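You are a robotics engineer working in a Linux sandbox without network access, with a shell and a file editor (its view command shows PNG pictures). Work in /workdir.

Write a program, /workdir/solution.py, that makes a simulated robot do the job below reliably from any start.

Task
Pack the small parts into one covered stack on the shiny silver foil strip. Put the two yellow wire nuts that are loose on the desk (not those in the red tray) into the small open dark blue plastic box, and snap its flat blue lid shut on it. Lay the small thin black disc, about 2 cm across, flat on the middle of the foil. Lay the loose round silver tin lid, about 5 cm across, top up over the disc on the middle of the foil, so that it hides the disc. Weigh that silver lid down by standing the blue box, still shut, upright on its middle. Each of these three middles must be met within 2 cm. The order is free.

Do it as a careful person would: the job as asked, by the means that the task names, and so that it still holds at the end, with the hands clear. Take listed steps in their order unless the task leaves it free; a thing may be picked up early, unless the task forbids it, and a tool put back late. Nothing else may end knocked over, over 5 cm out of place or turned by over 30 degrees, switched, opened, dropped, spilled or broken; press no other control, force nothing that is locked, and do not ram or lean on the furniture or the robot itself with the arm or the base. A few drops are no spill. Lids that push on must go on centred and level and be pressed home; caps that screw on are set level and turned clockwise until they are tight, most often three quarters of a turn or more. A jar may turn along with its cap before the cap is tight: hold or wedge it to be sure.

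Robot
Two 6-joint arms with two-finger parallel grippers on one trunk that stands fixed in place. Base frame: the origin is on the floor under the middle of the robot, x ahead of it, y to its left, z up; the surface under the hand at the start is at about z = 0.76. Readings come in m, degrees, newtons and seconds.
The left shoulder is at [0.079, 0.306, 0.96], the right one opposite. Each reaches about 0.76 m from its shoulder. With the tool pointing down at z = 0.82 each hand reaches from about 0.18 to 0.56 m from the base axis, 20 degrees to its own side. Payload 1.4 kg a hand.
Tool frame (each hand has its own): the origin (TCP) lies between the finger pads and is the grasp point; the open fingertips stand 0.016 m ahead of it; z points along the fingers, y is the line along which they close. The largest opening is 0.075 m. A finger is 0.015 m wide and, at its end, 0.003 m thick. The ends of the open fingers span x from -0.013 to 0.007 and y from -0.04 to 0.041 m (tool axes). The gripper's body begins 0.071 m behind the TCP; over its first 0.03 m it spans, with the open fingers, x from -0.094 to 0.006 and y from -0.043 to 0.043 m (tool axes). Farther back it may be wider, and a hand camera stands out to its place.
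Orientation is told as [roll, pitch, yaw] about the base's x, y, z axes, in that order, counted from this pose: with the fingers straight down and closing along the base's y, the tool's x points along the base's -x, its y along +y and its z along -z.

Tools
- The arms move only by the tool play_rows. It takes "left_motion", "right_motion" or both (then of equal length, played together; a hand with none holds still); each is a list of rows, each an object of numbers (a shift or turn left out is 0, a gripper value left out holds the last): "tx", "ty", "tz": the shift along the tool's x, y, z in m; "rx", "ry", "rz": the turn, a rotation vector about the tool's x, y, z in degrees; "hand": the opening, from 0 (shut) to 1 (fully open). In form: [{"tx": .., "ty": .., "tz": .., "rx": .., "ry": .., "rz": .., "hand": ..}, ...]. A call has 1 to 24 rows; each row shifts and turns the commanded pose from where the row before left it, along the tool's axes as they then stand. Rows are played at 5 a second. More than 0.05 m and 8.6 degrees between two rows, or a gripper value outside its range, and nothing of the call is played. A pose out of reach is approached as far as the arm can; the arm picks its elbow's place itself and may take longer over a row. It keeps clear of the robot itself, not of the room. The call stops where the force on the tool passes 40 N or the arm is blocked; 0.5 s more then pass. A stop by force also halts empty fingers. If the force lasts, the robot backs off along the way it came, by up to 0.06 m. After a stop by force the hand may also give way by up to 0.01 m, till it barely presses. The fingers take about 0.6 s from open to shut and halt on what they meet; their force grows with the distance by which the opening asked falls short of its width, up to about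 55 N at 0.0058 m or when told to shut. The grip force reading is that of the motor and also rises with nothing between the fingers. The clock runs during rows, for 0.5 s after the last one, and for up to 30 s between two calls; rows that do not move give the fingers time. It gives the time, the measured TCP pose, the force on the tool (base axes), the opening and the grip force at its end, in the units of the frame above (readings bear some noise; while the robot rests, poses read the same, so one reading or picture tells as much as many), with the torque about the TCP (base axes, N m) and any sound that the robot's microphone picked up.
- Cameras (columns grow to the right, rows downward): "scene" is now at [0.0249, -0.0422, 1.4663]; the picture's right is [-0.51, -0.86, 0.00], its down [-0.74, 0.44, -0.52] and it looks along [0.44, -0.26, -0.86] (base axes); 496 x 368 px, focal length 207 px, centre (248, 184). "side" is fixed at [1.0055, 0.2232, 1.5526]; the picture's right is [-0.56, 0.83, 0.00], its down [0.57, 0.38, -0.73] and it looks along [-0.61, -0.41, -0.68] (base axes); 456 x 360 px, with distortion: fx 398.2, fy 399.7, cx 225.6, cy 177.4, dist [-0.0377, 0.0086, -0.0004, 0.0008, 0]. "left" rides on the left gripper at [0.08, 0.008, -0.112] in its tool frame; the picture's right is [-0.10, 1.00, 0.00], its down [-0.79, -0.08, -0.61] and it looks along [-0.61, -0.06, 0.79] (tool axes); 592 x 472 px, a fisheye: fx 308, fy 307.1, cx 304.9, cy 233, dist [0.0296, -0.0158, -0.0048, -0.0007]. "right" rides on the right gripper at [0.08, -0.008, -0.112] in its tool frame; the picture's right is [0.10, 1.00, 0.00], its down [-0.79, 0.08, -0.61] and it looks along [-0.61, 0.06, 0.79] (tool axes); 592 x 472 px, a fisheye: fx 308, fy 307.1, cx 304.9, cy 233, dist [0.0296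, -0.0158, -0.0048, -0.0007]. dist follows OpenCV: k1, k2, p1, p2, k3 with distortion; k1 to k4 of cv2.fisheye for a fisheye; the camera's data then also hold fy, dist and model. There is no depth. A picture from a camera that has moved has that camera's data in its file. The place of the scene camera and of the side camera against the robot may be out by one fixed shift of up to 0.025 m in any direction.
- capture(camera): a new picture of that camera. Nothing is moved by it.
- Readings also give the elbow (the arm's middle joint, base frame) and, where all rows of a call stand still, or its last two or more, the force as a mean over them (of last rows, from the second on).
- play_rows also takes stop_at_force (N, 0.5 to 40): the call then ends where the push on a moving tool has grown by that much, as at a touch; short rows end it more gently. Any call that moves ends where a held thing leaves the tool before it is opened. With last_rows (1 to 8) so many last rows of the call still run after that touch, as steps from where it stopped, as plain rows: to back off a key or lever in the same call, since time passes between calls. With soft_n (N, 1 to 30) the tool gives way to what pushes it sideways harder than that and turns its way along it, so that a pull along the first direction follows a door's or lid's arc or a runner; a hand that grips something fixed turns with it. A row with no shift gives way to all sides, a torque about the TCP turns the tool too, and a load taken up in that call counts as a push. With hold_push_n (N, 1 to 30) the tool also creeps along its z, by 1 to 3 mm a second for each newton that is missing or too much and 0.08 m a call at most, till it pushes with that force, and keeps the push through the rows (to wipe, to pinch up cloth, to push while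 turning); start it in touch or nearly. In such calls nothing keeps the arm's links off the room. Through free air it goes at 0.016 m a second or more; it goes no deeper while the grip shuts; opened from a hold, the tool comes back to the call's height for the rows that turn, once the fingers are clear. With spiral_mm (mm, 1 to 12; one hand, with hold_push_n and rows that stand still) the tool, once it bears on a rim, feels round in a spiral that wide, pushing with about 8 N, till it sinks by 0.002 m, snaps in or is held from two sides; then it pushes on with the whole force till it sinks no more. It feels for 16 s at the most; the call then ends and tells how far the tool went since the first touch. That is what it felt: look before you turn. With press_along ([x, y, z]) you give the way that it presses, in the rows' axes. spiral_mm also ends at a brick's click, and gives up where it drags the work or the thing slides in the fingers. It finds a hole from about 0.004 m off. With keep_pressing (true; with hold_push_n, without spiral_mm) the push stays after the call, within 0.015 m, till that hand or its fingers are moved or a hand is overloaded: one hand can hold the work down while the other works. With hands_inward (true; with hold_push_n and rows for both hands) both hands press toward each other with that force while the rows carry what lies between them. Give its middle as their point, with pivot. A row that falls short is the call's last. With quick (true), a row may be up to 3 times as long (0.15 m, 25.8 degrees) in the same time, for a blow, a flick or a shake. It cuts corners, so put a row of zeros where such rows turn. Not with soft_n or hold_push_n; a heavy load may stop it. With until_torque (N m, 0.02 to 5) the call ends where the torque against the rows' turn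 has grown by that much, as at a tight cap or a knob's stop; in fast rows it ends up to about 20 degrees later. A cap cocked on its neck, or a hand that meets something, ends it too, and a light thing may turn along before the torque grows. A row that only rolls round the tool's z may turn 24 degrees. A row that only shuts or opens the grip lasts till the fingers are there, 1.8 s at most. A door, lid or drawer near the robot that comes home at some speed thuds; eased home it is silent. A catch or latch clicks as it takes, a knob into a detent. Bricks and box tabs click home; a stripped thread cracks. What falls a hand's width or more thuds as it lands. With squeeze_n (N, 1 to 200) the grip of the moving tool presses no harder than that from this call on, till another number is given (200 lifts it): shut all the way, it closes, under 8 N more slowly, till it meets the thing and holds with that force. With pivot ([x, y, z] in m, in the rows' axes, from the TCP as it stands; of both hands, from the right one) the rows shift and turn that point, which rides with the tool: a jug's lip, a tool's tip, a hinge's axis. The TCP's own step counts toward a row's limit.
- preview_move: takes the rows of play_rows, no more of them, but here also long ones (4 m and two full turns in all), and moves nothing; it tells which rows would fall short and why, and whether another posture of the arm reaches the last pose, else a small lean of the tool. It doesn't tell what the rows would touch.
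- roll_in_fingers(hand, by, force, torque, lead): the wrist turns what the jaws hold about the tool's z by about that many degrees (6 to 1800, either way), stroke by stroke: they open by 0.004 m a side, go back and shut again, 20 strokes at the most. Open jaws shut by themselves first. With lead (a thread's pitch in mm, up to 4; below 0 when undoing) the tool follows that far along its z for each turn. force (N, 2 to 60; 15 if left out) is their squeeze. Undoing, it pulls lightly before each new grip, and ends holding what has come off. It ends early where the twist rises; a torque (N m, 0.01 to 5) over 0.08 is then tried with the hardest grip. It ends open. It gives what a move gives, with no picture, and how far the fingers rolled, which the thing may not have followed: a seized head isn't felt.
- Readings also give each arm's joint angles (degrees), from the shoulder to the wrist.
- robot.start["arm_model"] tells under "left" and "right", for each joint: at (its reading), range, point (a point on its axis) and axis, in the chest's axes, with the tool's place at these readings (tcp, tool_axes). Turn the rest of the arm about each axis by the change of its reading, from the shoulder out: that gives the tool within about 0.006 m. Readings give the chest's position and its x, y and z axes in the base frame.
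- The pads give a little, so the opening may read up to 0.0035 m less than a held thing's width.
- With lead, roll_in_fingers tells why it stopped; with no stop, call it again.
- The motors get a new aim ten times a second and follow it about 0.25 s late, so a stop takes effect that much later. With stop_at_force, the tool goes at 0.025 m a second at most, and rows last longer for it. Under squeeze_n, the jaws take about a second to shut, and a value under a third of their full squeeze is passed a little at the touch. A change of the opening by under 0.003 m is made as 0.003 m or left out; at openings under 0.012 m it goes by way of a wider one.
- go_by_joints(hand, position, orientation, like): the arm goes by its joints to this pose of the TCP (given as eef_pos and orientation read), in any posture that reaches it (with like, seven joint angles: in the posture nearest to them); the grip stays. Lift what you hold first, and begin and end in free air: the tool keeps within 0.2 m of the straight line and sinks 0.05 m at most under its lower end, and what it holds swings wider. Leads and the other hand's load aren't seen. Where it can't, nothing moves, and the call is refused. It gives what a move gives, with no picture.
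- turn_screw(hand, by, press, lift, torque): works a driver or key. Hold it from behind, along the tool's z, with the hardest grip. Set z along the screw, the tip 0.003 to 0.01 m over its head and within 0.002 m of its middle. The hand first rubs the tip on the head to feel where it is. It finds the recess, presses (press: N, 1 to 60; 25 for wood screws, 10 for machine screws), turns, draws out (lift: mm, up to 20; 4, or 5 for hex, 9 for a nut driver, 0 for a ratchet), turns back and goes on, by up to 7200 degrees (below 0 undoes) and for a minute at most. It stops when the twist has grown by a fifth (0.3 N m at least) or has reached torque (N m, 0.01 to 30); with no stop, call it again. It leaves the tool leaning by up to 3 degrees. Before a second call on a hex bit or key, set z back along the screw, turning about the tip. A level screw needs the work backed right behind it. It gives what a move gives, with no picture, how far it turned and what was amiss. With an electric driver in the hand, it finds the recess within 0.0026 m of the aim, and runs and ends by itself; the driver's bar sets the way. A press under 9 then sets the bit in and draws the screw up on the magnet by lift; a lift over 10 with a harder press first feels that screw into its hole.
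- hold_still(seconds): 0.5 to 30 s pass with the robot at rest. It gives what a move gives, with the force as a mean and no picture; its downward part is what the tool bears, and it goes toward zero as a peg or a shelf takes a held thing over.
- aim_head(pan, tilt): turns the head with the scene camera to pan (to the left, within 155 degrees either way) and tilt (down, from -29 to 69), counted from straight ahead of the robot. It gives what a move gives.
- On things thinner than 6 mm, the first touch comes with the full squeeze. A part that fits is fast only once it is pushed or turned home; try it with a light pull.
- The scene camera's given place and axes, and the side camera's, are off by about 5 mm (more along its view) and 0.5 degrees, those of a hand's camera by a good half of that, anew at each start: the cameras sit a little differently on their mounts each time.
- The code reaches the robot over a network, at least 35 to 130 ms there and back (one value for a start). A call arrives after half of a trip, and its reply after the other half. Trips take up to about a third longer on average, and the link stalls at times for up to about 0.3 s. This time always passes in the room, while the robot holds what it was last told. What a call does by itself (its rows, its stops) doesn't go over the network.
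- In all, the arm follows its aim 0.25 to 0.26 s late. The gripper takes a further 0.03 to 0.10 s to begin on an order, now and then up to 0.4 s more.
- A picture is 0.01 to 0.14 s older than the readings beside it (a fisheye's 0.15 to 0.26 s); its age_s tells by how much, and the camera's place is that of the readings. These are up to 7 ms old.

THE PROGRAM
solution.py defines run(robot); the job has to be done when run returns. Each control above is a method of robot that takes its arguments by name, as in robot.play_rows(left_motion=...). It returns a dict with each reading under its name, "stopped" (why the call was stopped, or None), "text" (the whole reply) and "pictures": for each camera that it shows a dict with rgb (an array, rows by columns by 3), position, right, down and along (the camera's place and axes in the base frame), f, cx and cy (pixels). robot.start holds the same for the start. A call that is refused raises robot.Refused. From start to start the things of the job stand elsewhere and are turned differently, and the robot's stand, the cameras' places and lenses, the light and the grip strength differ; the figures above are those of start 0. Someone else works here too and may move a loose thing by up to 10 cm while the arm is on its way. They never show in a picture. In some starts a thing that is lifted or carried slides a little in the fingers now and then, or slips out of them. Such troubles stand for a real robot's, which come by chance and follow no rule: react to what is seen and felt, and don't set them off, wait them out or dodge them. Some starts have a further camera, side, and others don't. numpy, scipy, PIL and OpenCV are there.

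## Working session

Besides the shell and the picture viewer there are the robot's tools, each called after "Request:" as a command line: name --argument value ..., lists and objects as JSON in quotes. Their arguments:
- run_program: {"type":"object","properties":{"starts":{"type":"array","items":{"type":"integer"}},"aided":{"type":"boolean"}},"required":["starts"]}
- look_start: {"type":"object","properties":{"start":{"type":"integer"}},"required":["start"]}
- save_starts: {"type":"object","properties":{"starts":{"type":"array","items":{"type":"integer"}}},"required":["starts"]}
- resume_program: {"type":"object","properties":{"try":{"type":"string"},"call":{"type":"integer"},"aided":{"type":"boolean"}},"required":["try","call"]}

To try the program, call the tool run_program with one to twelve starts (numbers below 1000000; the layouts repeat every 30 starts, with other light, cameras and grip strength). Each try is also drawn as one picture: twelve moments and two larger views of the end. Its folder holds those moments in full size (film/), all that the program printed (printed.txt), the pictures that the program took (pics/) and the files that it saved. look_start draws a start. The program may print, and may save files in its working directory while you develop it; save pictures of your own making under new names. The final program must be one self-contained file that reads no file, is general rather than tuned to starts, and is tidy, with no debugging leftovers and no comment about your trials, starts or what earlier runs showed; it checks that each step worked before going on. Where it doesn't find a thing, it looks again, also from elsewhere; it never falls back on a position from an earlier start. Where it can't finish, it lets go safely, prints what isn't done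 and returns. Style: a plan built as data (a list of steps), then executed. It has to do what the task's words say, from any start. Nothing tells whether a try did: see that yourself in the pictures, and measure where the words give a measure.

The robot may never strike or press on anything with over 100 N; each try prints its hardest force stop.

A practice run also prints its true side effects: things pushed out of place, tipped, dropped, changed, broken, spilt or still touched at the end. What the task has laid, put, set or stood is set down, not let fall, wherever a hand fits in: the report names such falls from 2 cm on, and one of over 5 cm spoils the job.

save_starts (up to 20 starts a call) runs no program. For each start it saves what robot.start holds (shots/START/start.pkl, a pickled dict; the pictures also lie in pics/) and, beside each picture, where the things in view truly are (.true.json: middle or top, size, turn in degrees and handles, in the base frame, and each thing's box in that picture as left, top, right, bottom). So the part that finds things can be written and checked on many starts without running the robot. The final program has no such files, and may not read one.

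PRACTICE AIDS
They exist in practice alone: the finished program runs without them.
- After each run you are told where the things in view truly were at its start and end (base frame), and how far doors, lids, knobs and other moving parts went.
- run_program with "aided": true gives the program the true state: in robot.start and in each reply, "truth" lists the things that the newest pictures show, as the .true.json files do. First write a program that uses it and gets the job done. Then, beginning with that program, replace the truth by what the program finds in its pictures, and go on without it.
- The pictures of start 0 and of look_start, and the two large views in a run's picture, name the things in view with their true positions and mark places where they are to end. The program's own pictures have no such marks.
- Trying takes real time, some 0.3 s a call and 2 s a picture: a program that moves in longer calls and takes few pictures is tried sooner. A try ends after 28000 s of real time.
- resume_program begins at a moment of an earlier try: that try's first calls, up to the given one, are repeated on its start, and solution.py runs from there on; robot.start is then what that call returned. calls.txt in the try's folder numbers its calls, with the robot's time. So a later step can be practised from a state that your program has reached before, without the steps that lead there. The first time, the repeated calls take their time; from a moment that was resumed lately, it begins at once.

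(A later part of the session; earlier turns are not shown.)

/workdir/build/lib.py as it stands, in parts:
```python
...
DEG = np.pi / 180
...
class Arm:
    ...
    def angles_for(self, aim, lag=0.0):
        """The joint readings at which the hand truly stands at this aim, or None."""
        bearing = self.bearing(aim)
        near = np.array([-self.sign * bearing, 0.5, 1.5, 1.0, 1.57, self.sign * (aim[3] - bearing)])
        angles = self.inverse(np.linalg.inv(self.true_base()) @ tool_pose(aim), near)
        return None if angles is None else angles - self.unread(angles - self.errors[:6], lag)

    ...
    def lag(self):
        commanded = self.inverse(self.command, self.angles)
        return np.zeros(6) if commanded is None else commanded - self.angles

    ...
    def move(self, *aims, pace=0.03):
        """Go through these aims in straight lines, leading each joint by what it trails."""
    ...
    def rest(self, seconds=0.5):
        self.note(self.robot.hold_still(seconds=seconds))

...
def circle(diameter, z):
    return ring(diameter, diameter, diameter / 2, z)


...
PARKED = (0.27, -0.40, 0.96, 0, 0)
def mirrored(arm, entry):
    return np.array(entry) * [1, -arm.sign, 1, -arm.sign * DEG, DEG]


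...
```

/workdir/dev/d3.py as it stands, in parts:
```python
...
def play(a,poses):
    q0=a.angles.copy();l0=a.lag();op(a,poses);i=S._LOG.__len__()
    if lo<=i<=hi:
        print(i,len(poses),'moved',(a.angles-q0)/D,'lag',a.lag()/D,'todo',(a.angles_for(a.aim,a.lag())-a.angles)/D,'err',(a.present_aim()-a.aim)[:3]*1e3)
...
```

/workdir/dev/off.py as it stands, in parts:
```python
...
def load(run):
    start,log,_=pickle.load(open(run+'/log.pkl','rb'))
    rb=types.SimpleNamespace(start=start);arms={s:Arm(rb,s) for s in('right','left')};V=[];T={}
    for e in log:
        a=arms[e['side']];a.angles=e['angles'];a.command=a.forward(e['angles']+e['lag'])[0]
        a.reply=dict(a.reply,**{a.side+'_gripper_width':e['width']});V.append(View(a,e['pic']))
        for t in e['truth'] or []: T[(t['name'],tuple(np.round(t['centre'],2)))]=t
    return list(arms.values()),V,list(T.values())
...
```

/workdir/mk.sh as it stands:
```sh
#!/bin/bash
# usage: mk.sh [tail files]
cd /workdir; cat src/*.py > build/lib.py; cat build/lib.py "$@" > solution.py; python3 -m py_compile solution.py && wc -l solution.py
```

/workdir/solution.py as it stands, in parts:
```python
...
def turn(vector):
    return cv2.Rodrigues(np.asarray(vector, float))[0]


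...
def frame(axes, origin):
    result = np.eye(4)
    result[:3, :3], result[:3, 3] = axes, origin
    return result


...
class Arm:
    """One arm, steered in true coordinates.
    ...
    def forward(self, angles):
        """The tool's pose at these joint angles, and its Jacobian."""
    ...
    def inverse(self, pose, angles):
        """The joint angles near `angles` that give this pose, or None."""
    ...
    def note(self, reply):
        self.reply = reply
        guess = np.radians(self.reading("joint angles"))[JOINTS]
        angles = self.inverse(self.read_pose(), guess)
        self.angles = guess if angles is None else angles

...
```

```bash
cd /workdir; ls -la runs/01*/log.z; cat runs/014_start0/notes.txt | cut -c1-260 | tail -70
```

```text
-rw-r--r-- 1 agent agent  66924321 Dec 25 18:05 runs/012_start2/log.z
-rw-r--r-- 1 agent agent 104675002 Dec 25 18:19 runs/013_start2/log.z
-rw-r--r-- 1 agent agent  52514721 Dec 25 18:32 runs/014_start0/log.z
-rw-r--r-- 1 agent agent  58544107 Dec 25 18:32 runs/014_start2/log.z
 292      mine   
 295 look left [290 180 880][-0 -20] slack [-0.1 -0.0 -0.2] [0.04 -0.03 0.01] disc:0.93 foil:0.75
 295      truth wire nut[285 -407 940]y-165.0t1 pill box[261 -400 948]y-180.0t1 wire nut[281 -397 936]y108.0t97 lens cap[326 -78 763]y-115.0t0 atic bag[208 -123 767]yNonetNone  tin lid[290 -21 765]y-135.0t0
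 295      mine  disc[325.5 -77.6 760.0]y0.0 foil[208.7 -125.7 760.0]y51.3 
 298 look left [330 300 900][-80 0] slack [0.2 -0.1 -0.4] [0.00 0.03 -0.02] 
 298      truth wire nut[285 -407 940]y-165.0t1 pill box[261 -400 948]y-180.0t1 wire nut[281 -397 936]y108.0t97 lens cap[326 -78 763]y-115.0t0 atic bag[208 -123 767]yNonetNone  tin lid[290 -21 765]y-135.0t0
 298      mine   
 301 look left [300 360 930][20 0] slack [-0.2 0.4 0.2] [0.02 0.04 0.02] 
 301      truth wire nut[285 -407 940]y-165.0t1 pill box[261 -400 948]y-180.0t1 wire nut[280 -397 935]y108.0t97 lens cap[326 -78 763]y-115.0t0 atic bag[208 -123 767]yNonetNone  tin lid[290 -21 765]y-135.0t0
 301      mine   
 301 search blue box 22 False False
 301 search tin lid 22 True ('[290 -21 760]', False)
 301 search second wire nut 22 False False
 301 stock [('blue box', False), ('blue lid', '[238 -212]'), ('tin lid', '[290 -21]'), ('black disc', '[325 -78]'), ('first wire nut', '[-18 -0]'), ('second wire nut', False), ('foil', '[209 -126]')] ['[-3.0 0.1 -0.6]', '[-7.0 -0.1 0.9]']
 301 RECOVER <run_path>.Setback: the blue box was not found
 303 grip 0.075 -> 0.0161
 307 look right [404 -152 870][12 0] slack [-0.2 -0.5 -0.1] [-0.05 0.06 -0.15] lid:0.96 disc:0.97
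 307      truth wire nut[419 -153 847]y-153.0t0 pill box[395 -151 855]y-168.0t0 wire nut[413 -144 843]y119.0t97 lens cap[326 -78 763]y-115.0t0 atic bag[208 -123 767]yNonetNone  tin lid[290 -21 765]y-135.0t0
 307      mine  lid[289.9 -20.6 760.0]y0.0 disc[325.5 -78.0 760.0]y0.0 
 310 look right [382 -140 870][67 0] slack [-0.2 -0.6 -0.0] [-0.03 0.07 -0.11] lid:0.77 lid:0.96 disc:0.98 foil:0.89
 310      truth wire nut[395 -128 848]y-98.0t1 pill box[380 -147 856]y-113.0t1 wire nut[384 -128 844]y175.0t97 lens cap[326 -78 763]y-115.0t0 atic bag[208 -123 767]yNonetNone  tin lid[290 -21 765]y-135.0t0  box lid[240 -212 763]y-135.0t0
 310      mine  lid[238.9 -210.5 760.0]y44.2 lid[289.9 -20.7 760.0]y0.0 disc[325.4 -78.0 760.0]y0.0 foil[208.2 -123.9 760.0]y46.2 
 313 look right [389 -172 870][-43 0] slack [-0.5 -0.1 -0.1] [0.01 0.07 -0.04] lid:0.86
 313      truth wire nut[397 -187 847]y151.0t1 pill box[384 -166 855]y137.0t1 wire nut[401 -177 843]y64.0t97 lens cap[326 -78 763]y-115.0t0 atic bag[208 -123 767]yNonetNone  tin lid[290 -21 765]y-135.0t0  box lid[240 -212 763]y-135.0t0
 313      mine  lid[238.9 -211.3 760.0]y44.6 
 313 search blue box 3 False False
 316 look right [462 -140 870][12 0] slack [0.0 -0.2 -0.3] [0.01 0.05 -0.12] disc:0.91
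 316      truth wire nut[479 -141 845]y-153.0t0 pill box[454 -139 853]y-168.0t0 wire nut[473 -132 841]y119.0t96 lens cap[326 -78 763]y-115.0t0 atic bag[208 -123 767]yNonetNone  tin lid[290 -21 765]y-135.0t0
 316      mine  disc[325.8 -77.7 760.0]y0.0 
 316 search blue box 4 False False
 319 look right [335 -167 870][12 0] slack [-0.2 0.1 -0.5] [-0.03 0.05 -0.08] lid:0.95 disc:0.96
 319      truth wire nut[352 -170 848]y-153.0t1 pill box[327 -168 855]y-168.0t1 wire nut[346 -161 843]y120.0t97 lens cap[326 -78 763]y-115.0t0 atic bag[208 -123 767]yNonetNone  tin lid[290 -21 765]y-135.0t0  box lid[240 -212 763]y-135.0t0
 319      mine  lid[289.6 -20.7 760.0]y0.0 disc[325.1 -77.9 760.0]y0.0 
 319 search blue box 5 False False
 320 grip 0.075 -> 0.0161
 323 look right [270 -120 900][0 0] slack [-0.3 -0.0 -0.2] [-0.01 0.02 -0.01] lid:0.91 lid:0.93 disc:0.59 foil:0.75
 323      truth wire nut[285 -125 879]y-165.0t1 pill box[261 -119 887]y180.0t1 wire nut[281 -116 875]y108.0t97 lens cap[326 -78 763]y-115.0t0 atic bag[208 -123 767]yNonetNone  tin lid[290 -21 765]y-135.0t0  box lid[240 -212 763]y-135.0t0
 323      mine  lid[239.3 -210.6 760.0]y45.2 lid[289.4 -20.6 760.0]y0.0 disc[324.8 -78.0 760.0]y0.0 foil[207.0 -122.5 760.0]y45.8 
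 326 look right [340 -150 950][0 0] slack [-0.3 -0.2 0.0] [0.02 0.02 -0.09] lid:0.96 lid:0.96 disc:0.98
 326      truth wire nut[357 -156 927]y-165.0t0 pill box[333 -150 935]y180.0t0 wire nut[352 -146 923]y107.0t97 lens cap[326 -78 763]y-115.0t0 atic bag[208 -123 767]yNonetNone  tin lid[290 -21 765]y-135.0t0  box lid[240 -212 763]y-135.0t0
 326      mine  lid[239.4 -210.6 760.0]y45.1 lid[289.6 -20.6 760.0]y0.0 disc[325.2 -78.1 760.0]y0.0 
 329 look right [280 -200 950][0 0] slack [0.1 -0.1 -0.1] [-0.04 -0.10 0.01] lid:0.94 lid:0.93 disc:0.99 foil:0.91
 329      truth wire nut[297 -206 928]y-165.0t1 pill box[273 -200 935]y180.0t1 wire nut[293 -196 923]y109.0t97 lens cap[326 -78 763]y-115.0t0 atic bag[208 -123 767]yNonetNone  tin lid[290 -21 765]y-135.0t0  box lid[240 -212 763]y-135.0t0
 329      mine  lid[239.1 -210.9 760.0]y44.5 lid[289.5 -20.8 760.0]y0.0 disc[325.1 -77.9 760.0]y0.0 foil[207.6 -122.5 760.0]y45.8 
 331 Traceback (most recent call last):
  File "solution.py", line 1648, in run
    try: _run(r)
         ~~~~^^^
  File "solution.py", line 1574, in run
    locate(worker, each)
    ~~~~~~^^^^^^^^^^^^^^
  File "solution.py", line 1559, in locate
    worker.survey_again()
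    ~~~~~~~~~~~~~~~~~~~^^
  File "solution.py", line 1227, in survey_again
    views.append(self.look(arm))
                 ~~~~~~~~~^^^^^
  File "solution.py", line 1620, in g
    r=f(*a,**k)
  File "solution.py", line 1191, in look
    view = self.picture(arm)
  File "solution.py", line 1187, in picture
    self.views[arm] = View(arm, self.robot.capture(camera=arm.side)["pictures"][arm.side])
                                ~~~~~~~~~~~~~~~~~~^^^^^^^^^^^^^^^^^
  File "solution.py", line 1605, in g
    if len(_LOG)>_CAP: raise KeyboardInterrupt('cap')
                       ^^^^^^^^^^^^^^^^^^^^^^^^^^^^^^
KeyboardInterrupt: cap

 331 real 571 cpu 40
```

```bash
cd /workdir; cat dev/stiff.py | head -60; cat dev/exp5.py | head -80
```

```text
import pickle,sys,numpy as np
sys.path.insert(0,'dev')
from kin0 import *
np.set_printoptions(suppress=True,linewidth=200,precision=2)
for run,a,n in [('005',0,106),('006',0,34)]:
  A=[];B=[]
  st,L=pickle.load(open(f'runs/{run}_start2/log.pkl','rb'));ch=Chain(st,'right')
  for t,r,c,last in L[a:n]:
        if 'time_s' not in r or r['stopped']: continue
        qr=np.radians(r['right_joint angles'])[J];q=ch.ik(pose(Rm(r['right_orientation']),r['right_eef_pos']),qr)[0];qc=ch.ik(c['right'],qr)[0]
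        _,Jm=ch.fk(q,True);tau=-Jm.T@np.r_[r.get('right_mean force',r['right_force']),r['right_moment']]
        A.append(qc-q);B.append(tau)
        if run=='006' and len(A)>10: print(t,np.degrees(qc-q),tau,r['right_force'],r['right_moment'])
  A=np.array(A);B=np.array(B);print(len(A))
  for j in range(6):
    p=np.polyfit(A[:,j],B[:,j],1);print(j,p,(B[:,j]-np.polyval(p,A[:,j])).std().round(3),np.degrees([A[:,j].min(),A[:,j].max()]))
import re
def run(robot):
    g=R2(robot)
    g.go('left',[0.28,0.42,0.99],[0,0,0]);g.go('right',[0.3,-0.14,0.9],[0,0,0])
    def ok(p,o,hand):
        A=g.cmd['right'];B=pose(Rm(o),[0.32,p[1],0.9]);C=pose(Rm(o),[0.32,p[1],p[2]]);D=pose(Rm(o),p)
        rows=g.rows(A,B,n=1)+g.rows(B,C,n=1)+g.rows(C,D,n=1)
        if hand is not None:
            for r in rows: r['hand']=hand
        return robot.preview_move(right_motion=rows)['text']
    t0=time.time()
    g.note(ok([0.3,-0.14,0.773],[0,0,0],1));g.note(ok([0.1,-0.14,0.773],[0,0,0],1))
    def limit(y,z,o,hand):
        lo,hi=0.14,0.268
        for i in range(6):
            m=(lo+hi)/2
            if 'short' in ok([m,y,z],o,hand): lo=m
            else: hi=m
        return int(round(hi*1000))
    yaws=[-60,-45,-30,-15,0,15,30,45,60,75,90,120]
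    g.note(yaws)
    g.note('row hand 0.3',[limit(-0.12,0.773,[0,0,y],0.3) for y in yaws[::3]])
    for hand in (1,0.8,0.4):
        g.hand('right',hand)
        g.note(hand,[limit(-0.12,0.773,[0,0,y],None) for y in yaws])
    g.note('z.80',[limit(-0.12,0.80,[0,0,y],None) for y in yaws[::2]])
    g.note('z.85',[limit(-0.12,0.85,[0,0,y],None) for y in yaws[::2]])
    g.note('y-.2',[limit(-0.2,0.773,[0,0,y],None) for y in yaws[::2]])
    g.note(g.r['time_s'],time.time()-t0)
```

```bash
cd /workdir; cat > dev/j1.py <<'EOF'
"""joint-level data out of logs"""
import sys,pickle,zlib,glob,os,numpy as np
sys.path.insert(0,'/workdir')
import solution as S
D=S.DEG
class F:
    def __init__(s,start): s.start=start
def extract(run):
    c=run+'/joints.pkl'
    if os.path.exists(c): return pickle.load(open(c,'rb'))
    start,log=pickle.loads(zlib.decompress(open(run+'/log.z','rb').read()))
    arms={s:S.Arm(F(start),s) for s in ('left','right')}
    out=[]
    for i,(n,k,r) in enumerate(log):
        if isinstance(r,tuple) or n not in('play_rows','hold_still'): continue
        for s,a in arms.items():
            rows=k.get(s+'_motion')
            q0=a.angles.copy();path=[a.inverse(a.command,q0)]
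            for row in rows or []:
                a.command=a.command@S.frame(S.turn(np.radians([row.get(x,0) for x in('rx','ry','rz')])),[row.get(x,0) for x in('tx','ty','tz')])
                p=a.inverse(a.command,path[-1] if path[-1] is not None else q0);path.append(p)
            a.note(r)
            if any(p is None for p in path): continue
            pose,J=a.forward(a.angles)
            lever=J[2]+np.cross(J[3:].T,pose[:3,:3]@S.HAND_CENTRE)[:,2]
            out.append(dict(i=i,n=n,side=s,rows=len(rows or []),q0=q0,q=a.angles.copy(),path=np.array(path),t=r['time_s'],J=J,lever=lever,pose=pose,F=np.r_[r[s+'_force'],r[s+'_moment']],w=a.width,stopped=r['stopped'],axes=a.axes,points=a.points))
    pickle.dump(out,open(c,'wb'));return out
if __name__=='__main__':
    for f in glob.glob('runs/*/log.z'): print(f,len(extract(os.path.dirname(f))))
EOF
python3 dev/j1.py
cat > dev/j2.py <<'EOF'
from j1 import *
np.set_printoptions(precision=2,suppress=True,linewidth=220)
d=[x for x in extract(sys.argv[1]) if x['side']==sys.argv[2]]
lo,hi=map(int,sys.argv[3:5])
for x in d:
    if lo<=x['i']<=hi:
        p=x['path'];last=p[-1]-p[max(-3,-len(p))]
        print(x['i'],x['n'][:4],x['rows'],'t%.1f'%x['t'],'cmd',(p[-1]-p[0])/D,'mv',(x['q']-x['q0'])/D,'lag',(p[-1]-x['q'])/D)
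EOF
python3 dev/j2.py runs/014_start2 right 60 140
```

```text
runs/012_start2/log.z 558
runs/014_start2/log.z 464
runs/014_start0/log.z 468
runs/013_start2/log.z 806
60 play 0 t85.4 cmd [0. 0. 0. 0. 0. 0.] mv [-0.   -0.   -0.02  0.02  0.   -0.  ] lag [-0.48 -0.51 -0.14  0.39 -0.09 -0.58]
61 hold 0 t86.5 cmd [0. 0. 0. 0. 0. 0.] mv [-0.02  0.01 -0.01 -0.   -0.   -0.02] lag [-0.46 -0.52 -0.13  0.39 -0.09 -0.56]
63 play 0 t90.0 cmd [0. 0. 0. 0. 0. 0.] mv [ 0.04 -0.1   0.06 -0.09  0.06  0.04] lag [-0.5  -0.42 -0.19  0.48 -0.15 -0.6 ]
64 hold 0 t91.2 cmd [0. 0. 0. 0. 0. 0.] mv [-0.   -0.   -0.02  0.02  0.   -0.  ] lag [-0.5  -0.42 -0.17  0.45 -0.15 -0.6 ]
66 play 0 t95.3 cmd [0. 0. 0. 0. 0. 0.] mv [ 0.01  0.02 -0.04  0.02  0.    0.01] lag [-0.51 -0.44 -0.13  0.43 -0.15 -0.61]
67 hold 0 t96.4 cmd [0. 0. 0. 0. 0. 0.] mv [-0.02  0.01 -0.01 -0.   -0.   -0.02] lag [-0.49 -0.45 -0.12  0.43 -0.15 -0.59]
69 play 0 t98.0 cmd [0. 0. 0. 0. 0. 0.] mv [0. 0. 0. 0. 0. 0.] lag [-0.49 -0.45 -0.12  0.43 -0.15 -0.59]
70 play 0 t110.6 cmd [0. 0. 0. 0. 0. 0.] mv [-0.08 -0.06 -0.02 -0.01 -0.04 -0.08] lag [-0.41 -0.38 -0.1   0.44 -0.11 -0.51]
73 play 0 t114.1 cmd [0. 0. 0. 0. 0. 0.] mv [-0.02  0.01 -0.03  0.02 -0.   -0.02] lag [-0.39 -0.39 -0.07  0.42 -0.11 -0.49]
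74 hold 0 t115.2 cmd [0. 0. 0. 0. 0. 0.] mv [0. 0. 0. 0. 0. 0.] lag [-0.39 -0.39 -0.07  0.42 -0.11 -0.49]
76 play 0 t116.4 cmd [0. 0. 0. 0. 0. 0.] mv [ 0.01  0.02 -0.02 -0.    0.    0.01] lag [-0.4  -0.41 -0.05  0.42 -0.11 -0.5 ]
77 play 0 t118.2 cmd [0. 0. 0. 0. 0. 0.] mv [-0.   -0.   -0.02  0.02  0.   -0.  ] lag [-0.4  -0.41 -0.02  0.39 -0.11 -0.5 ]
78 play 0 t120.5 cmd [0. 0. 0. 0. 0. 0.] mv [0. 0. 0. 0. 0. 0.] lag [-0.4  -0.41 -0.02  0.39 -0.11 -0.5 ]
79 play 0 t121.6 cmd [0. 0. 0. 0. 0. 0.] mv [0. 0. 0. 0. 0. 0.] lag [-0.4  -0.41 -0.02  0.39 -0.11 -0.5 ]
80 play 0 t126.2 cmd [0. 0. 0. 0. 0. 0.] mv [-0.02  0.01 -0.03  0.02 -0.   -0.02] lag [-0.38 -0.42  0.01  0.37 -0.11 -0.48]
81 hold 0 t127.4 cmd [0. 0. 0. 0. 0. 0.] mv [0. 0. 0. 0. 0. 0.] lag [-0.38 -0.42  0.01  0.37 -0.11 -0.48]
83 play 0 t128.7 cmd [0. 0. 0. 0. 0. 0.] mv [0. 0. 0. 0. 0. 0.] lag [-0.38 -0.42  0.01  0.37 -0.11 -0.48]
84 play 0 t130.5 cmd [0. 0. 0. 0. 0. 0.] mv [ 0.02 -0.01 -0.01  0.02  0.    0.02] lag [-0.4  -0.41  0.02  0.35 -0.11 -0.5 ]
85 play 0 t131.5 cmd [0. 0. 0. 0. 0. 0.] mv [-0.02  0.01 -0.01 -0.   -0.   -0.02] lag [-0.38 -0.42  0.03  0.35 -0.11 -0.48]
86 play 0 t132.5 cmd [0. 0. 0. 0. 0. 0.] mv [0. 0. 0. 0. 0. 0.] lag [-0.38 -0.42  0.03  0.35 -0.11 -0.48]
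87 play 0 t133.9 cmd [0. 0. 0. 0. 0. 0.] mv [0. 0. 0. 0. 0. 0.] lag [-0.38 -0.42  0.03  0.35 -0.11 -0.48]
88 play 0 t134.8 cmd [0. 0. 0. 0. 0. 0.] mv [0. 0. 0. 0. 0. 0.] lag [-0.38 -0.42  0.03  0.35 -0.11 -0.48]
89 play 0 t136.4 cmd [0. 0. 0. 0. 0. 0.] mv [-0.02 -0.09  0.07 -0.08 -0.04 -0.02] lag [-0.35 -0.33 -0.04  0.43 -0.07 -0.46]
90 play 0 t138.2 cmd [0. 0. 0. 0. 0. 0.] mv [ 0.06 -0.03  0.01 -0.01  0.09  0.06] lag [-0.41 -0.3  -0.05  0.44 -0.17 -0.52]
91 hold 0 t139.4 cmd [0. 0. 0. 0. 0. 0.] mv [ 0.01  0.02 -0.02 -0.    0.    0.01] lag [-0.42 -0.32 -0.03  0.44 -0.17 -0.52]
93 play 0 t140.6 cmd [0. 0. 0. 0. 0. 0.] mv [0. 0. 0. 0. 0. 0.] lag [-0.42 -0.32 -0.03  0.44 -0.17 -0.52]
94 play 0 t146.3 cmd [0. 0. 0. 0. 0. 0.] mv [ 0.07 -0.   -0.02  0.02  0.    0.07] lag [-0.48 -0.31 -0.01  0.42 -0.17 -0.59]
95 play 0 t150.4 cmd [0. 0. 0. 0. 0. 0.] mv [0. 0. 0. 0. 0. 0.] lag [-0.48 -0.31 -0.01  0.42 -0.17 -0.59]
96 hold 0 t151.5 cmd [0. 0. 0. 0. 0. 0.] mv [0. 0. 0. 0. 0. 0.] lag [-0.48 -0.31 -0.01  0.42 -0.17 -0.59]
98 play 0 t155.1 cmd [0. 0. 0. 0. 0. 0.] mv [-0.   -0.   -0.02  0.02  0.   -0.  ] lag [-0.48 -0.31  0.01  0.39 -0.17 -0.59]
99 hold 0 t156.2 cmd [0. 0. 0. 0. 0. 0.] mv [0. 0. 0. 0. 0. 0.] lag [-0.48 -0.31  0.01  0.39 -0.17 -0.59]
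101 play 0 t162.8 cmd [0. 0. 0. 0. 0. 0.] mv [-0.02  0.01 -0.01 -0.   -0.   -0.02] lag [-0.47 -0.32  0.02  0.39 -0.17 -0.57]
102 hold 0 t163.9 cmd [0. 0. 0. 0. 0. 0.] mv [ 0.02 -0.01 -0.01  0.02  0.    0.02] lag [-0.48 -0.31  0.03  0.37 -0.17 -0.59]
104 play 0 t167.5 cmd [0. 0. 0. 0. 0. 0.] mv [-0.02  0.01 -0.01 -0.   -0.   -0.02] lag [-0.47 -0.32  0.04  0.37 -0.17 -0.57]
105 hold 0 t168.6 cmd [0. 0. 0. 0. 0. 0.] mv [0. 0. 0. 0. 0. 0.] lag [-0.47 -0.32  0.04  0.37 -0.17 -0.57]
107 play 0 t171.4 cmd [0. 0. 0. 0. 0. 0.] mv [0. 0. 0. 0. 0. 0.] lag [-0.47 -0.32  0.04  0.37 -0.17 -0.57]
108 hold 0 t172.5 cmd [0. 0. 0. 0. 0. 0.] mv [0. 0. 0. 0. 0. 0.] lag [-0.47 -0.32  0.04  0.37 -0.17 -0.57]
110 play 0 t178.5 cmd [0. 0. 0. 0. 0. 0.] mv [-0.   -0.   -0.02  0.02  0.   -0.  ] lag [-0.47 -0.32  0.06  0.35 -0.17 -0.57]
111 play 17 t182.6 cmd [ 60.05   9.4    3.91 -15.41   0.38  54.03] mv [ 59.3    9.07   4.25 -15.44  -0.12  52.97] lag [ 0.28  0.01 -0.27  0.38  0.34  0.49]
112 hold 0 t183.7 cmd [0. 0. 0. 0. 0. 0.] mv [-0.  0. -0.  0.  0. -0.] lag [ 0.28  0.01 -0.27  0.38  0.34  0.49]
114 play 6 t185.8 cmd [-11.69   8.06 -21.32  13.26   0.43 -11.71] mv [-11.17   7.88 -21.22  13.15   0.74 -10.96] lag [-0.25  0.19 -0.37  0.49  0.03 -0.26]
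115 hold 0 t186.9 cmd [0. 0. 0. 0. 0. 0.] mv [ 0.03 -0.03 -0.14  0.17  0.    0.03] lag [-0.28  0.22 -0.24  0.32  0.02 -0.29]
117 play 6 t189.2 cmd [ -3.92 -17.73  19.53  -2.58  -0.5   -3.92] mv [ -3.89 -16.51  18.72  -2.43  -0.35  -3.79] lag [-0.3  -1.    0.57  0.16 -0.12 -0.42]
118 hold 0 t190.3 cmd [0. 0. 0. 0. 0. 0.] mv [-0.01 -0.03  0.03 -0.   -0.   -0.01] lag [-0.29 -0.97  0.54  0.16 -0.12 -0.41]
120 play 11 t193.5 cmd [ 30.32  15.12 -11.82  -2.64  -0.63  30.33] mv [ 29.92  13.91 -10.97  -2.73  -0.5   29.51] lag [ 0.1   0.24 -0.3   0.25 -0.25  0.41]
121 hold 0 t194.6 cmd [0. 0. 0. 0. 0. 0.] mv [-0.   -0.   -0.02  0.02 -0.   -0.  ] lag [ 0.1   0.25 -0.28  0.23 -0.25  0.41]
123 play 10 t197.5 cmd [ -5.5   22.13 -30.21  -4.47   2.59 -40.7 ] mv [ -5.2   22.   -30.39  -4.36   2.79 -40.11] lag [-0.19  0.37 -0.1   0.12 -0.45 -0.18]
124 hold 0 t198.7 cmd [0. 0. 0. 0. 0. 0.] mv [-0.01  0.02 -0.08  0.06 -0.   -0.01] lag [-0.18  0.35 -0.02  0.06 -0.45 -0.17]
126 play 13 t202.2 cmd [  7.14  -6.98  17.07   1.8   -1.79 -48.38] mv [  6.73  -5.86  16.76   1.5   -2.49 -48.49] lag [ 0.22 -0.77  0.28  0.35  0.25 -0.06]
127 hold 0 t203.3 cmd [0. 0. 0. 0. 0. 0.] mv [-0.01 -0.02  0.03 -0.01 -0.   -0.01] lag [ 0.23 -0.75  0.26  0.36  0.25 -0.05]
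129 play 24 t209.1 cmd [-22.3   -8.95  24.13 -15.73   0.19  94.92] mv [-21.87  -8.7   24.7  -15.63   0.49  94.34] lag [-0.2  -0.99 -0.32  0.26 -0.04  0.53]
130 play 6 t210.9 cmd [-4.   -7.93 -0.36  8.43  0.06 20.14] mv [-4.23 -8.08 -1.05  8.61  0.15 19.94] lag [ 0.04 -0.85  0.38  0.08 -0.12  0.72]
131 hold 0 t212.0 cmd [0. 0. 0. 0. 0. 0.] mv [-0.06 -0.02  0.11 -0.06 -0.09  0.04] lag [ 0.1  -0.83  0.26  0.14 -0.03  0.68]
133 play 15 t215.9 cmd [  1.76   6.57 -13.41 -20.32   8.41 -60.97] mv [  2.     6.42 -13.24 -20.44   8.59 -60.1 ] lag [-0.14 -0.68  0.09  0.26 -0.21 -0.19]
134 hold 0 t217.0 cmd [0. 0. 0. 0. 0. 0.] mv [-0.01 -0.03  0.02  0.01 -0.   -0.  ] lag [-0.13 -0.65  0.07  0.25 -0.2  -0.18]
136 play 12 t220.3 cmd [ -8.71   6.46   7.01  34.75 -16.1    2.19] mv [ -8.57   5.31   6.57  34.7  -15.96   2.32] lag [-0.27  0.5   0.51  0.3  -0.34 -0.32]
137 hold 0 t221.4 cmd [0. 0. 0. 0. 0. 0.] mv [0. 0. 0. 0. 0. 0.] lag [-0.27  0.5   0.51  0.3  -0.34 -0.32]
139 play 18 t226.1 cmd [-11.79 -24.83  17.47 -13.72   7.29 -90.62] mv [-11.84 -23.5   17.64 -13.6    7.47 -90.7 ] lag [-0.22 -0.82  0.34  0.18 -0.53 -0.24]
140 hold 0 t227.2 cmd [0. 0. 0. 0. 0. 0.] mv [-0.    0.02 -0.02  0.   -0.   -0.  ] lag [-0.21 -0.84  0.36  0.18 -0.52 -0.24]
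```

```bash
cd /workdir; grep -n "settled\|lowered" runs/01[34]*/notes.txt | cut -c1-200; python3 dev/j2.py runs/014_start0 right 69 125 | grep -v "cmd \[0. 0. 0. 0. 0. 0.\] mv \[0. 0. 0. 0. 0. 0.\]"
```

```text
runs/013_start2/notes.txt:15:  78 lowered err [0.1 0.0 -0.4] [-0.26 0.03] F [-0.5, 0.0, 2.1]
runs/013_start2/notes.txt:22:  88 settled 3 [-0.25 0.42 0.25] [0.15 -0.09]
runs/013_start2/notes.txt:23:  89 lowered err [-0.5 -1.2 0.2] [-0.07 0.08] F [0.0, -0.3, 2.1]
runs/014_start0/notes.txt:15:  79 lowered err [-1.0 1.1 -0.6] [0.17 -0.01] F [3.4, 3.6, 1.3]
runs/014_start0/notes.txt:22:  92 settled 6 [1.44 -0.27 -0.48] [0.28 0.19]
runs/014_start0/notes.txt:23:  93 lowered err [0.7 -0.6 -1.0] [-0.12 -0.05] F [-0.2, -1.0, 1.5]
runs/014_start0/notes.txt:39: 112 lowered err [-2.7 -1.3 -3.2] [0.14 -0.78] F [-0.6, -1.2, 0.7]
runs/014_start0/notes.txt:46: 120 settled 2 [-0.47 -0.04 -0.41] [-0.06 0.12]
runs/014_start0/notes.txt:47: 121 lowered err [0.4 0.5 -0.1] [-0.11 0.23] F [-1.1, -0.4, 2.1]
runs/014_start2/notes.txt:15:  78 lowered err [0.6 0.5 -0.7] [-0.05 -0.07] F [0.3, -0.1, 2.3]
runs/014_start2/notes.txt:22:  87 settled 2 [-0.04 0.22 0.25] [-0.10 -0.00]
runs/014_start2/notes.txt:23:  88 lowered err [-0.2 0.2 -1.0] [-0.07 0.14] F [-0.7, 1.3, 1.7]
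69 play 0 t97.7 cmd [0. 0. 0. 0. 0. 0.] mv [ 0.01  0.02 -0.04  0.02  0.    0.01] lag [-0.33 -0.5  -0.38  0.65 -0.21 -0.44]
70 play 1 t110.5 cmd [0. 0. 0. 0. 0. 0.] mv [-0.12 -0.06 -0.08  0.27 -0.06 -0.12] lag [-0.21 -0.44 -0.3   0.38 -0.15 -0.32]
73 play 24 t116.3 cmd [ 68.51  39.62 -19.77 -18.46  -1.58 -51.44] mv [ 67.88  38.75 -19.74 -18.47  -1.91 -51.64] lag [ 0.43  0.44 -0.33  0.4   0.18 -0.12]
74 play 8 t118.5 cmd [  6.44  19.18 -34.7   15.41   0.34 -28.31] mv [  6.62  19.18 -34.98  15.86   0.29 -28.38] lag [ 0.25  0.43 -0.06 -0.05  0.23 -0.06]
75 hold 0 t119.7 cmd [0. 0. 0. 0. 0. 0.] mv [-0.    0.05 -0.11  0.06  0.   -0.  ] lag [ 0.25  0.39  0.05 -0.12  0.23 -0.06]
77 play 2 t121.0 cmd [ 0.05 -0.99  0.73 -0.61  0.52  0.68] mv [ 0.13 -0.05  0.62 -0.73  0.27  0.33] lag [ 0.18 -0.55  0.17  0.01  0.48  0.29]
78 play 6 t122.8 cmd [-0.08  3.96  6.09 -9.07  0.03  0.08] mv [ 0.06  2.6   6.5  -9.33  0.16  0.06] lag [ 0.04  0.81 -0.24  0.27  0.35  0.3 ]
79 play 1 t125.1 cmd [0. 0. 0. 0. 0. 0.] mv [-0.08  0.58 -0.53  0.32  0.17  0.12] lag [ 0.12  0.23  0.28 -0.04  0.18  0.19]
80 play 2 t126.3 cmd [-0.11 -2.04 -1.56  2.12 -0.68 -0.5 ] mv [-0.09 -0.11 -1.63  2.33 -0.39 -0.41] lag [ 0.1  -1.7   0.35 -0.25 -0.12  0.09]
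81 play 23 t131.5 cmd [-24.76 -14.97  24.52  -9.09   0.81  81.67] mv [-24.35 -15.3   23.86  -9.01   0.61  81.37] lag [-0.31 -1.38  1.02 -0.34  0.09  0.39]
82 hold 0 t132.7 cmd [0. 0. 0. 0. 0. 0.] mv [ 0.   -0.01 -0.01  0.02  0.    0.  ] lag [-0.31 -1.37  1.03 -0.36  0.09  0.39]
84 play 3 t134.2 cmd [-0.06 -1.79 -2.95  4.61 -0.7  -0.05] mv [-0.29 -1.94 -1.97  4.21 -0.53 -0.09] lag [-0.08 -1.22  0.04  0.05 -0.08  0.43]
85 play 6 t136.1 cmd [ -3.06 -14.28  24.68 -10.18   0.74  -3.87] mv [ -2.83 -14.64  24.23 -10.05   0.49  -3.23] lag [-0.31 -0.86  0.49 -0.08  0.17 -0.21]
86 play 2 t137.2 cmd [-0.14 -0.06 -0.01  0.62 -0.68  0.62] mv [-0.24 -0.    0.06  0.6  -0.26  0.17] lag [-0.22 -0.92  0.41 -0.06 -0.24  0.25]
87 play 2 t138.2 cmd [ 0.74 -0.06 -0.71 -0.53  0.64  0.01] mv [ 0.31 -0.06 -0.64 -0.24  0.14  0.11] lag [ 0.22 -0.93  0.34 -0.36  0.25  0.15]
88 play 2 t139.3 cmd [ 0.12 -0.    0.62 -0.02  0.01 -0.57] mv [ 0.24  0.02  0.24 -0.21  0.13 -0.26] lag [ 0.1  -0.95  0.73 -0.18  0.13 -0.16]
89 play 2 t140.3 cmd [-0.65 -0.03  0.33  0.55 -0.65  0.56] mv [-0.34 -0.16  0.59  0.13 -0.3  -0.04] lag [-0.21 -0.82  0.46  0.24 -0.22  0.44]
90 play 2 t141.4 cmd [-0.12  1.41 -0.95  0.09  0.64  0.2 ] mv [-0.04  0.35 -0.41  0.2   0.16  0.46] lag [-0.29  0.24 -0.07  0.13  0.26  0.18]
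91 play 2 t142.5 cmd [-0.08 -1.1   0.62 -0.62  0.02 -0.76] mv [-0.19 -0.12  0.08 -0.36 -0.06 -0.7 ] lag [-0.17 -0.74  0.47 -0.13  0.33  0.12]
92 play 4 t143.9 cmd [ 0.7   4.73  2.85 -6.36  0.06  0.66] mv [ 0.33  3.76  2.65 -6.11  0.02  0.43] lag [ 0.2   0.23  0.66 -0.38  0.36  0.34]
93 play 1 t145.3 cmd [0. 0. 0. 0. 0. 0.] mv [-0.01  0.03  0.03 -0.06  0.   -0.01] lag [ 0.21  0.21  0.62 -0.32  0.36  0.35]
94 play 5 t147.0 cmd [-0.1  -6.05 -4.79  9.36  0.03 -0.2 ] mv [ 0.01 -4.74 -4.03  8.69  0.19 -0.09] lag [ 0.1  -1.11 -0.13  0.34  0.21  0.24]
95 play 6 t148.9 cmd [  3.36  16.75 -22.56   7.08  -0.73   3.33] mv [  3.36  15.23 -22.51   7.01  -0.24   3.26] lag [ 0.1   0.42 -0.18  0.41 -0.28  0.32]
96 hold 0 t150.1 cmd [0. 0. 0. 0. 0. 0.] mv [-0.   -0.08  0.13 -0.14 -0.03 -0.  ] lag [ 0.1   0.5  -0.31  0.55 -0.24  0.32]
98 play 1 t152.9 cmd [0. 0. 0. 0. 0. 0.] mv [ 0.04  0.12 -0.22  0.29  0.07  0.05] lag [ 0.06  0.38 -0.09  0.26 -0.31  0.27]
101 play 8 t155.4 cmd [  7.33 -22.88  35.5  -13.81  -0.21  22.01] mv [  6.84 -21.37  34.61 -13.02  -0.51  21.54] lag [ 0.55 -1.13  0.8  -0.52 -0.01  0.74]
104 play 2 t157.9 cmd [-0.06 -1.1  -1.85  2.83  0.76 -0.07] mv [ 0.31 -1.29 -0.97  2.07  0.6   0.11] lag [ 0.18 -0.94 -0.09  0.24  0.14  0.56]
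107 play 7 t161.6 cmd [-19.34  -6.65  12.74  -5.78   0.06  -4.36] mv [-19.06  -6.78  12.17  -5.46   0.04  -3.86] lag [-0.1  -0.82  0.48 -0.08  0.15  0.07]
108 hold 0 t162.8 cmd [0. 0. 0. 0. 0. 0.] mv [-0. -0.  0.  0.  0. -0.] lag [-0.1  -0.82  0.48 -0.08  0.15  0.07]
110 play 2 t164.1 cmd [ 0.45 -0.07  0.02  0.67 -0.01  0.65] mv [ 0.13 -0.19  0.07  0.32 -0.09  0.03] lag [ 0.21 -0.7   0.43  0.27  0.24  0.68]
111 play 6 t165.9 cmd [  0.25   9.13   4.29 -12.69   0.14   0.06] mv [  0.24   8.63   4.32 -12.06   0.13   0.25] lag [ 0.22 -0.19  0.4  -0.36  0.25  0.5 ]
112 play 1 t168.2 cmd [0. 0. 0. 0. 0. 0.] mv [-0.05 -0.04  0.03 -0.09 -0.01  0.15] lag [ 0.27 -0.16  0.37 -0.27  0.26  0.35]
113 play 2 t169.3 cmd [ 0.02 -2.89 -1.37  2.77 -0.07 -0.01] mv [ 0.12 -1.97 -1.04  2.3   0.08  0.11] lag [ 0.17 -1.07  0.04  0.2   0.11  0.23]
114 play 14 t172.8 cmd [  9.69  19.16 -40.19  22.19  -0.42 -19.97] mv [ 10.07  17.68 -39.96  22.14  -0.51 -19.33] lag [-0.21  0.4  -0.18  0.25  0.2  -0.41]
115 hold 0 t173.9 cmd [0. 0. 0. 0. 0. 0.] mv [-0.01  0.01 -0.04  0.03  0.   -0.01] lag [-0.21  0.39 -0.14  0.22  0.2  -0.41]
117 play 3 t175.6 cmd [-0.86 -5.25  7.31 -3.27  0.42 -0.93] mv [-0.85 -3.65  6.36 -2.51  0.09 -1.15] lag [-0.21 -1.21  0.81 -0.54  0.53 -0.18]
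118 play 2 t176.6 cmd [-0.05 -0.41  0.31 -0.12  0.23  0.62] mv [-0.06 -0.49  0.58 -0.43  0.29  0.14] lag [-0.2  -1.14  0.53 -0.22  0.47  0.3 ]
119 play 2 t177.7 cmd [ 0.01  1.67 -1.03  0.73 -0.93  0.06] mv [-0.   -0.01  0.04  0.08 -0.28  0.09] lag [-0.19  0.54 -0.54  0.43 -0.18  0.26]
120 play 4 t179.1 cmd [ 0.31  3.34  3.47 -6.6   0.48 -0.07] mv [ 0.15  3.34  2.51 -5.98  0.05  0.05] lag [-0.02  0.55  0.42 -0.19  0.24  0.14]
121 play 1 t180.5 cmd [0. 0. 0. 0. 0. 0.] mv [-0.02  0.4  -0.12  0.35  0.04 -0.01] lag [-0.01  0.15  0.54 -0.54  0.2   0.15]
122 play 5 t182.2 cmd [ 0.06 -5.67 -4.82  9.    0.19 -0.37] mv [-0.03 -4.24 -4.38  8.36  0.11 -0.13] lag [ 0.09 -1.28  0.11  0.09  0.28 -0.09]
123 play 4 t183.7 cmd [  2.17  11.47 -14.19   4.03  -0.06   2.29] mv [  1.96   9.96 -14.13   4.02   0.03   1.86] lag [0.3  0.22 0.05 0.1  0.19 0.34]
124 hold 0 t184.8 cmd [0. 0. 0. 0. 0. 0.] mv [ 0.01  0.   -0.03  0.03 -0.    0.01] lag [0.29 0.22 0.08 0.08 0.19 0.33]
```

```bash
cd /workdir; cat > dev/exp6.py <<'EOF'

def _run(robot):
    arm=Arm(robot,'right');other=Arm(robot,'left')
    other.move(mirrored(other,PARKED))
    for home in (np.array([0.30,-0.14,0.88,0.3,0]),np.array([0.45,-0.2,0.88,0.3,0.2])):
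        arm.move(home)
        c=arm.angles+arm.lag()
        for s in [0.12]*26+[-0.12]*34:
            c=c+s*DEG
            arm.play([arm.forward(c)[0]]*2)
        # decaying dither
        for n in range(5):
            arm.move(home+np.r_[np.random.randn(3)*0.01,0.1,0])
            mid=arm.angles_for(home)
            half=np.array([0.3,0.9,0.5,0.35,0.35,0.35])*DEG
            arm.play([arm.forward(mid)[0]]*2+[arm.forward(mid+(-1)**i*half*(2-i/12))[0] for i in range(20)]+[arm.forward(mid)[0]]*2)
        # same approach again and again
        for n in range(6):
            arm.move(home+np.r_[0.003,0.004,0.02,0.03,0],pace=0.012)
            arm.move(home+np.r_[0,0,0.008,0,0],home+np.r_[0,0,0.003,0,0],home,pace=0.012)
            arm.rest()
EOF
./mk.sh dev/tail.py dev/exp6.py
```

```text
1678 solution.py
```

Request:
run_program --starts '[0]'

```text
start 0: the program ran to its end; ended at 240 s after 179 calls; force stops 0; side effects: none; picture: runs/015_start0/film.png
truly, at the start (base frame, m): yellow wire nut middle [0.392, 0.072, 0.769], turned -41.0 degrees; blue pill box middle [0.376, -0.158, 0.781], turned -135.0 degrees; yellow wire nut middle [0.291, -0.127, 0.769], turned -74.0 degrees; lens cap middle [0.326, -0.078, 0.763], turned -115.0 degrees; antistatic bag middle [0.208, -0.123, 0.767], its own corners [[0.245, -0.056, 0.761], [0.144, -0.163, 0.76], [0.171, -0.188, 0.771], [0.271, -0.083, 0.774]], 100% lying open; wide screw tin lid middle [0.29, -0.021, 0.765], turned -135.0 degrees; blue pill box lid middle [0.24, -0.212, 0.763], turned -135.0 degrees; extension cord middle [0.314, -0.408, 0.766]; screw bag middle [0.413, -0.287, 0.765], its own corners [[0.37, -0.264, 0.765], [0.389, -0.33, 0.764], [0.453, -0.31, 0.765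], [0.434, -0.246, 0.766]], 100% lying open; mounting screw middle [0.41, -0.3, 0.762], turned -27.0 degrees; mounting screw middle [0.413, -0.29, 0.763], turned -32.0 degrees; mounting screw middle [0.417, -0.28, 0.763], turned -39.0 degrees; long screwdriver middle [0.427, -0.385, 0.771], turned 22.0 degrees; clamp strap middle [0.467, -0.313, 0.785], slid to 0.0001 (shut 0.002, open 0.0); white dimmer knob middle [0.508, -0.259, 0.814], turned to -0.0 degrees (shut 0.0, open 300.0); wire stripper middle [0.421, -0.422, 0.765], turned 23.0 degrees
truly, at the end (base frame, m): yellow wire nut middle [0.392, 0.072, 0.769], turned -41.0 degrees; blue pill box middle [0.376, -0.158, 0.781], turned -135.0 degrees; yellow wire nut middle [0.291, -0.127, 0.769], turned -74.0 degrees; lens cap middle [0.326, -0.078, 0.763], turned -115.0 degrees; antistatic bag middle [0.208, -0.123, 0.767], its own corners [[0.245, -0.056, 0.761], [0.144, -0.163, 0.76], [0.171, -0.188, 0.771], [0.271, -0.083, 0.774]], 100% lying open; wide screw tin lid middle [0.29, -0.021, 0.765], turned -135.0 degrees; white dimmer knob middle [0.508, -0.259, 0.814], turned to -0.0 degrees (shut 0.0, open 300.0); white dimmer middle [0.508, -0.259, 0.793], turned -127.0 degrees; first plate screw middle [0.483, -0.292, 0.806], turned to 1080.0 degrees (shut 1080.0, open 0.0); white metal box middle [0.503, -0.265, 0.78], turned -127.0 degrees; near clamp screw middle [0.458, -0.306, 0.787], turned to 0.0 degrees (shut 720.0, open 0.0); mounting screw middle [0.417, -0.28, 0.763], turned -39.0 degrees; clamp strap middle [0.467, -0.313, 0.785], slid to 0.0001 (shut 0.002, open 0.0); screw bag middle [0.413, -0.287, 0.765], its own corners [[0.37, -0.264, 0.765], [0.389, -0.33, 0.764], [0.453, -0.31, 0.765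], [0.434, -0.246, 0.766]], 100% lying open; mounting screw middle [0.413, -0.29, 0.763], turned -32.0 degrees; far clamp screw middle [0.477, -0.32, 0.787], turned to 0.0 degrees (shut 720.0, open 0.0)
truly, parts that move: clamp strap slides from 2 (shut) to 0 (open) mm: 0.1 at the start, 0.1 to 0.1 on the way, 0.1 at the end; white dimmer knob turns from 0 (shut) to 300 (open) degrees: -0 at the start, -0 to -0 on the way, -0 at the end; first plate screw turns from 1080 (shut) to 0 (open) degrees: 1080 at the start, 1080 to 1080 on the way, 1080 at the end; near clamp screw turns from 720 (shut) to 0 (open) degrees: 0 at the start, 0 to 0 on the way, 0 at the end; far clamp screw turns from 720 (shut) to 0 (open) degrees: 0 at the start, 0 to 0 on the way, 0 at the end
```

```bash
cd /workdir; cat > dev/j3.py <<'EOF'
from j1 import *
import matplotlib;matplotlib.use('Agg');import matplotlib.pyplot as plt
np.set_printoptions(precision=2,suppress=True,linewidth=220)
d=[x for x in extract(sys.argv[1]) if x['side']=='right']
fig,ax=plt.subplots(2,6,figsize=(18,7))
ramps=[x for x in d if x['rows']==2 and np.abs(np.abs(x['path'][-1]-x['path'][0])/D-0.12).max()<0.01]
for h in range(2):
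    r=ramps[60*h:60*h+60]
    for j in range(6):
        c=np.array([x['path'][-1][j] for x in r])/D;q=np.array([x['q'][j] for x in r])/D
        ax[h,j].plot(c-c[0],c-q,'.-');ax[h,j].grid()
plt.tight_layout();plt.savefig('view/j3.png',dpi=70)
for x in d:
    if x['rows']==24 or x['n']=='hold_still': print(x['i'],x['rows'],x['q']/D,(x['path'][-1]-x['q'])/D,x['pose'][:3,3]*1e3)
EOF
python3 dev/j3.py runs/015_start0
```

```text
Traceback (most recent call last):
  File "/workdir/dev/j3.py", line 2, in <module>
    import matplotlib;matplotlib.use('Agg');import matplotlib.pyplot as plt
    ^^^^^^^^^^^^^^^^^
ModuleNotFoundError: No module named 'matplotlib'
```

View /workdir/view/j3.png

```text
The path /workdir/view/j3.png does not exist. Please provide a valid path.
```

```bash
cd /workdir; cat > dev/plot.py <<'EOF'
import cv2,numpy as np
COL=[(200,0,0),(0,0,220),(0,150,0),(150,0,150),(0,140,200),(90,90,90)]
def panel(series,w=300,h=240,title='',line=True):
    im=np.full((h,w,3),255,np.uint8)
    xs=np.concatenate([s[0] for s in series]);ys=np.concatenate([s[1] for s in series])
    x0,x1,y0,y1=xs.min(),xs.max(),ys.min(),ys.max()
    f=lambda x,y:(int(35+(x-x0)/(x1-x0+1e-9)*(w-45)),int(h-20-(y-y0)/(y1-y0+1e-9)*(h-40)))
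    if y0<0<y1: cv2.line(im,f(x0,0),f(x1,0),(200,200,200))
    for k,(x,y) in enumerate(series):
        P=[f(a,b) for a,b in zip(x,y)]
        for p in P: cv2.circle(im,p,2,COL[k%6],-1)
        if line:
            for p,q in zip(P,P[1:]): cv2.line(im,p,q,COL[k%6])
    for t,p in ((f'{y1:.2f}',(0,24)),(f'{y0:.2f}',(0,h-20)),(f'{x0:.2f}',(30,h-4)),(f'{x1:.2f}',(w-45,h-4)),(title,(60,12))):
        cv2.putText(im,t,p,0,0.38,(0,0,0))
    return im
def save(rows,f): cv2.imwrite(f,np.vstack([np.hstack(r) for r in rows]))
EOF
cat > dev/j3.py <<'EOF'
from j1 import *
from plot import *
np.set_printoptions(precision=2,suppress=True,linewidth=220)
d=[x for x in extract(sys.argv[1]) if x['side']=='right']
ramps=[x for x in d if x['rows']==2 and np.abs(np.abs(x['path'][-1]-x['path'][0])/D-0.12).max()<0.01]
R=[]
for h in range(2):
    r=ramps[60*h:60*h+60];R.append([])
    for j in range(6):
        c=np.array([x['path'][-1][j] for x in r])/D;q=np.array([x['q'][j] for x in r])/D
        R[-1].append(panel([(c-c[0],c-q)],250,260,f'joint {j} lag'))
save(R,'view/j3.png')
for x in d:
    if x['rows']==24 or x['n']=='hold_still': print(x['i'],x['rows'],x['q']/D,(x['path'][-1]-x['q'])/D,x['pose'][:3,3]*1e3)
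EOF
python3 dev/j3.py runs/015_start0
```

```text
63 24 [ 31.3   15.58 106.75  57.96  89.51  14.2 ] [ 0.13 -0.02 -0.01  0.12  0.05  0.04] [ 297.9 -140.8  894. ]
65 24 [ 31.29  15.77 106.71  58.03  89.56  14.09] [ 0.15 -0.22  0.03  0.05  0.    0.16] [ 297.8 -141.2  893.3]
67 24 [ 31.32  15.67 107.02  58.01  89.51  14.12] [ 0.11 -0.12 -0.28  0.07  0.05  0.12] [ 296.3 -141.7  892.7]
69 24 [ 31.23  15.71 106.92  57.94  89.44  14.13] [ 0.2  -0.16 -0.18  0.13  0.13  0.11] [ 297.1 -141.5  892.8]
71 24 [ 31.26  15.72 107.    57.97  89.51  14.26] [ 0.18 -0.17 -0.26  0.1   0.06 -0.01] [ 296.6 -141.8  892.5]
74 0 [ 31.24  15.77 106.79  58.03  89.53  14.34] [-0.03  0.3   0.45 -0.4  -0.15  0.24] [ 297.4 -141.4  893. ]
77 0 [ 31.3   15.49 107.36  57.75  89.53  14.4 ] [-0.08  0.59 -0.12 -0.12 -0.26  0.19] [ 295.8 -142.   892.2]
80 0 [ 31.28  15.36 107.22  57.7   89.51  14.28] [-0.08  0.72  0.02 -0.07  0.19  0.3 ] [ 296.8 -141.5  893.2]
83 0 [ 31.33  15.54 106.97  57.83  89.7   14.43] [-0.14  0.54  0.27 -0.19  0.17  0.15] [ 297.5 -141.3  893.3]
86 0 [ 31.22  15.27 107.14  57.94  89.39  14.42] [-0.01  0.8   0.1  -0.31 -0.14  0.17] [ 296.4 -141.6  894.1]
89 0 [ 31.2   15.31 107.34  57.66  89.61  14.3 ] [-0.04  0.77 -0.1  -0.03  0.07  0.28] [ 296.8 -142.3  893. ]
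152 24 [14.17 28.99 87.26 52.77 89.34 -2.87] [ 0.14 -0.06  0.01 -0.22 -0.11  0.09] [ 444.6 -203.   892.1]
154 24 [14.25 28.98 87.55 52.5  89.15 -2.8 ] [ 0.07 -0.05 -0.27  0.05  0.07  0.02] [ 444.  -202.   890.9]
156 24 [14.18 29.02 87.35 52.75 89.26 -2.77] [ 0.14 -0.09 -0.08 -0.2  -0.04 -0.01] [ 444.1 -202.8  891.5]
158 24 [14.17 29.11 87.35 52.57 89.12 -2.97] [ 0.14 -0.18 -0.08 -0.02  0.1   0.19] [ 444.7 -202.4  890.9]
160 24 [14.11 29.1  87.52 52.49 89.19 -2.64] [ 0.2  -0.17 -0.25  0.05  0.04 -0.14] [ 444.2 -202.9  890.2]
163 0 [14.09 28.83 87.78 52.1  89.39 -2.56] [-0.09  0.59 -0.01  0.01  0.13  0.12] [ 445.  -203.4  890.9]
166 0 [14.09 28.85 87.73 52.14 89.27 -2.66] [-0.07  0.58  0.04 -0.03  0.26  0.22] [ 445.  -203.1  891. ]
169 0 [14.28 28.86 87.83 52.12 89.39 -2.57] [-0.19  0.57 -0.06 -0.02  0.14  0.13] [ 444.3 -202.2  890.5]
172 0 [14.19 28.9  87.62 52.29 89.27 -2.66] [-0.1   0.52  0.15 -0.19  0.28  0.22] [ 444.7 -202.5  891.1]
175 0 [14.1  28.9  88.07 51.84 89.29 -2.55] [-0.05  0.53 -0.3   0.26  0.28  0.11] [ 444.4 -203.2  889.2]
178 0 [14.07 28.92 87.89 52.1  89.33 -2.88] [-0.01  0.5  -0.12  0.01  0.19  0.44] [ 444.4 -203.8  889.8]
```

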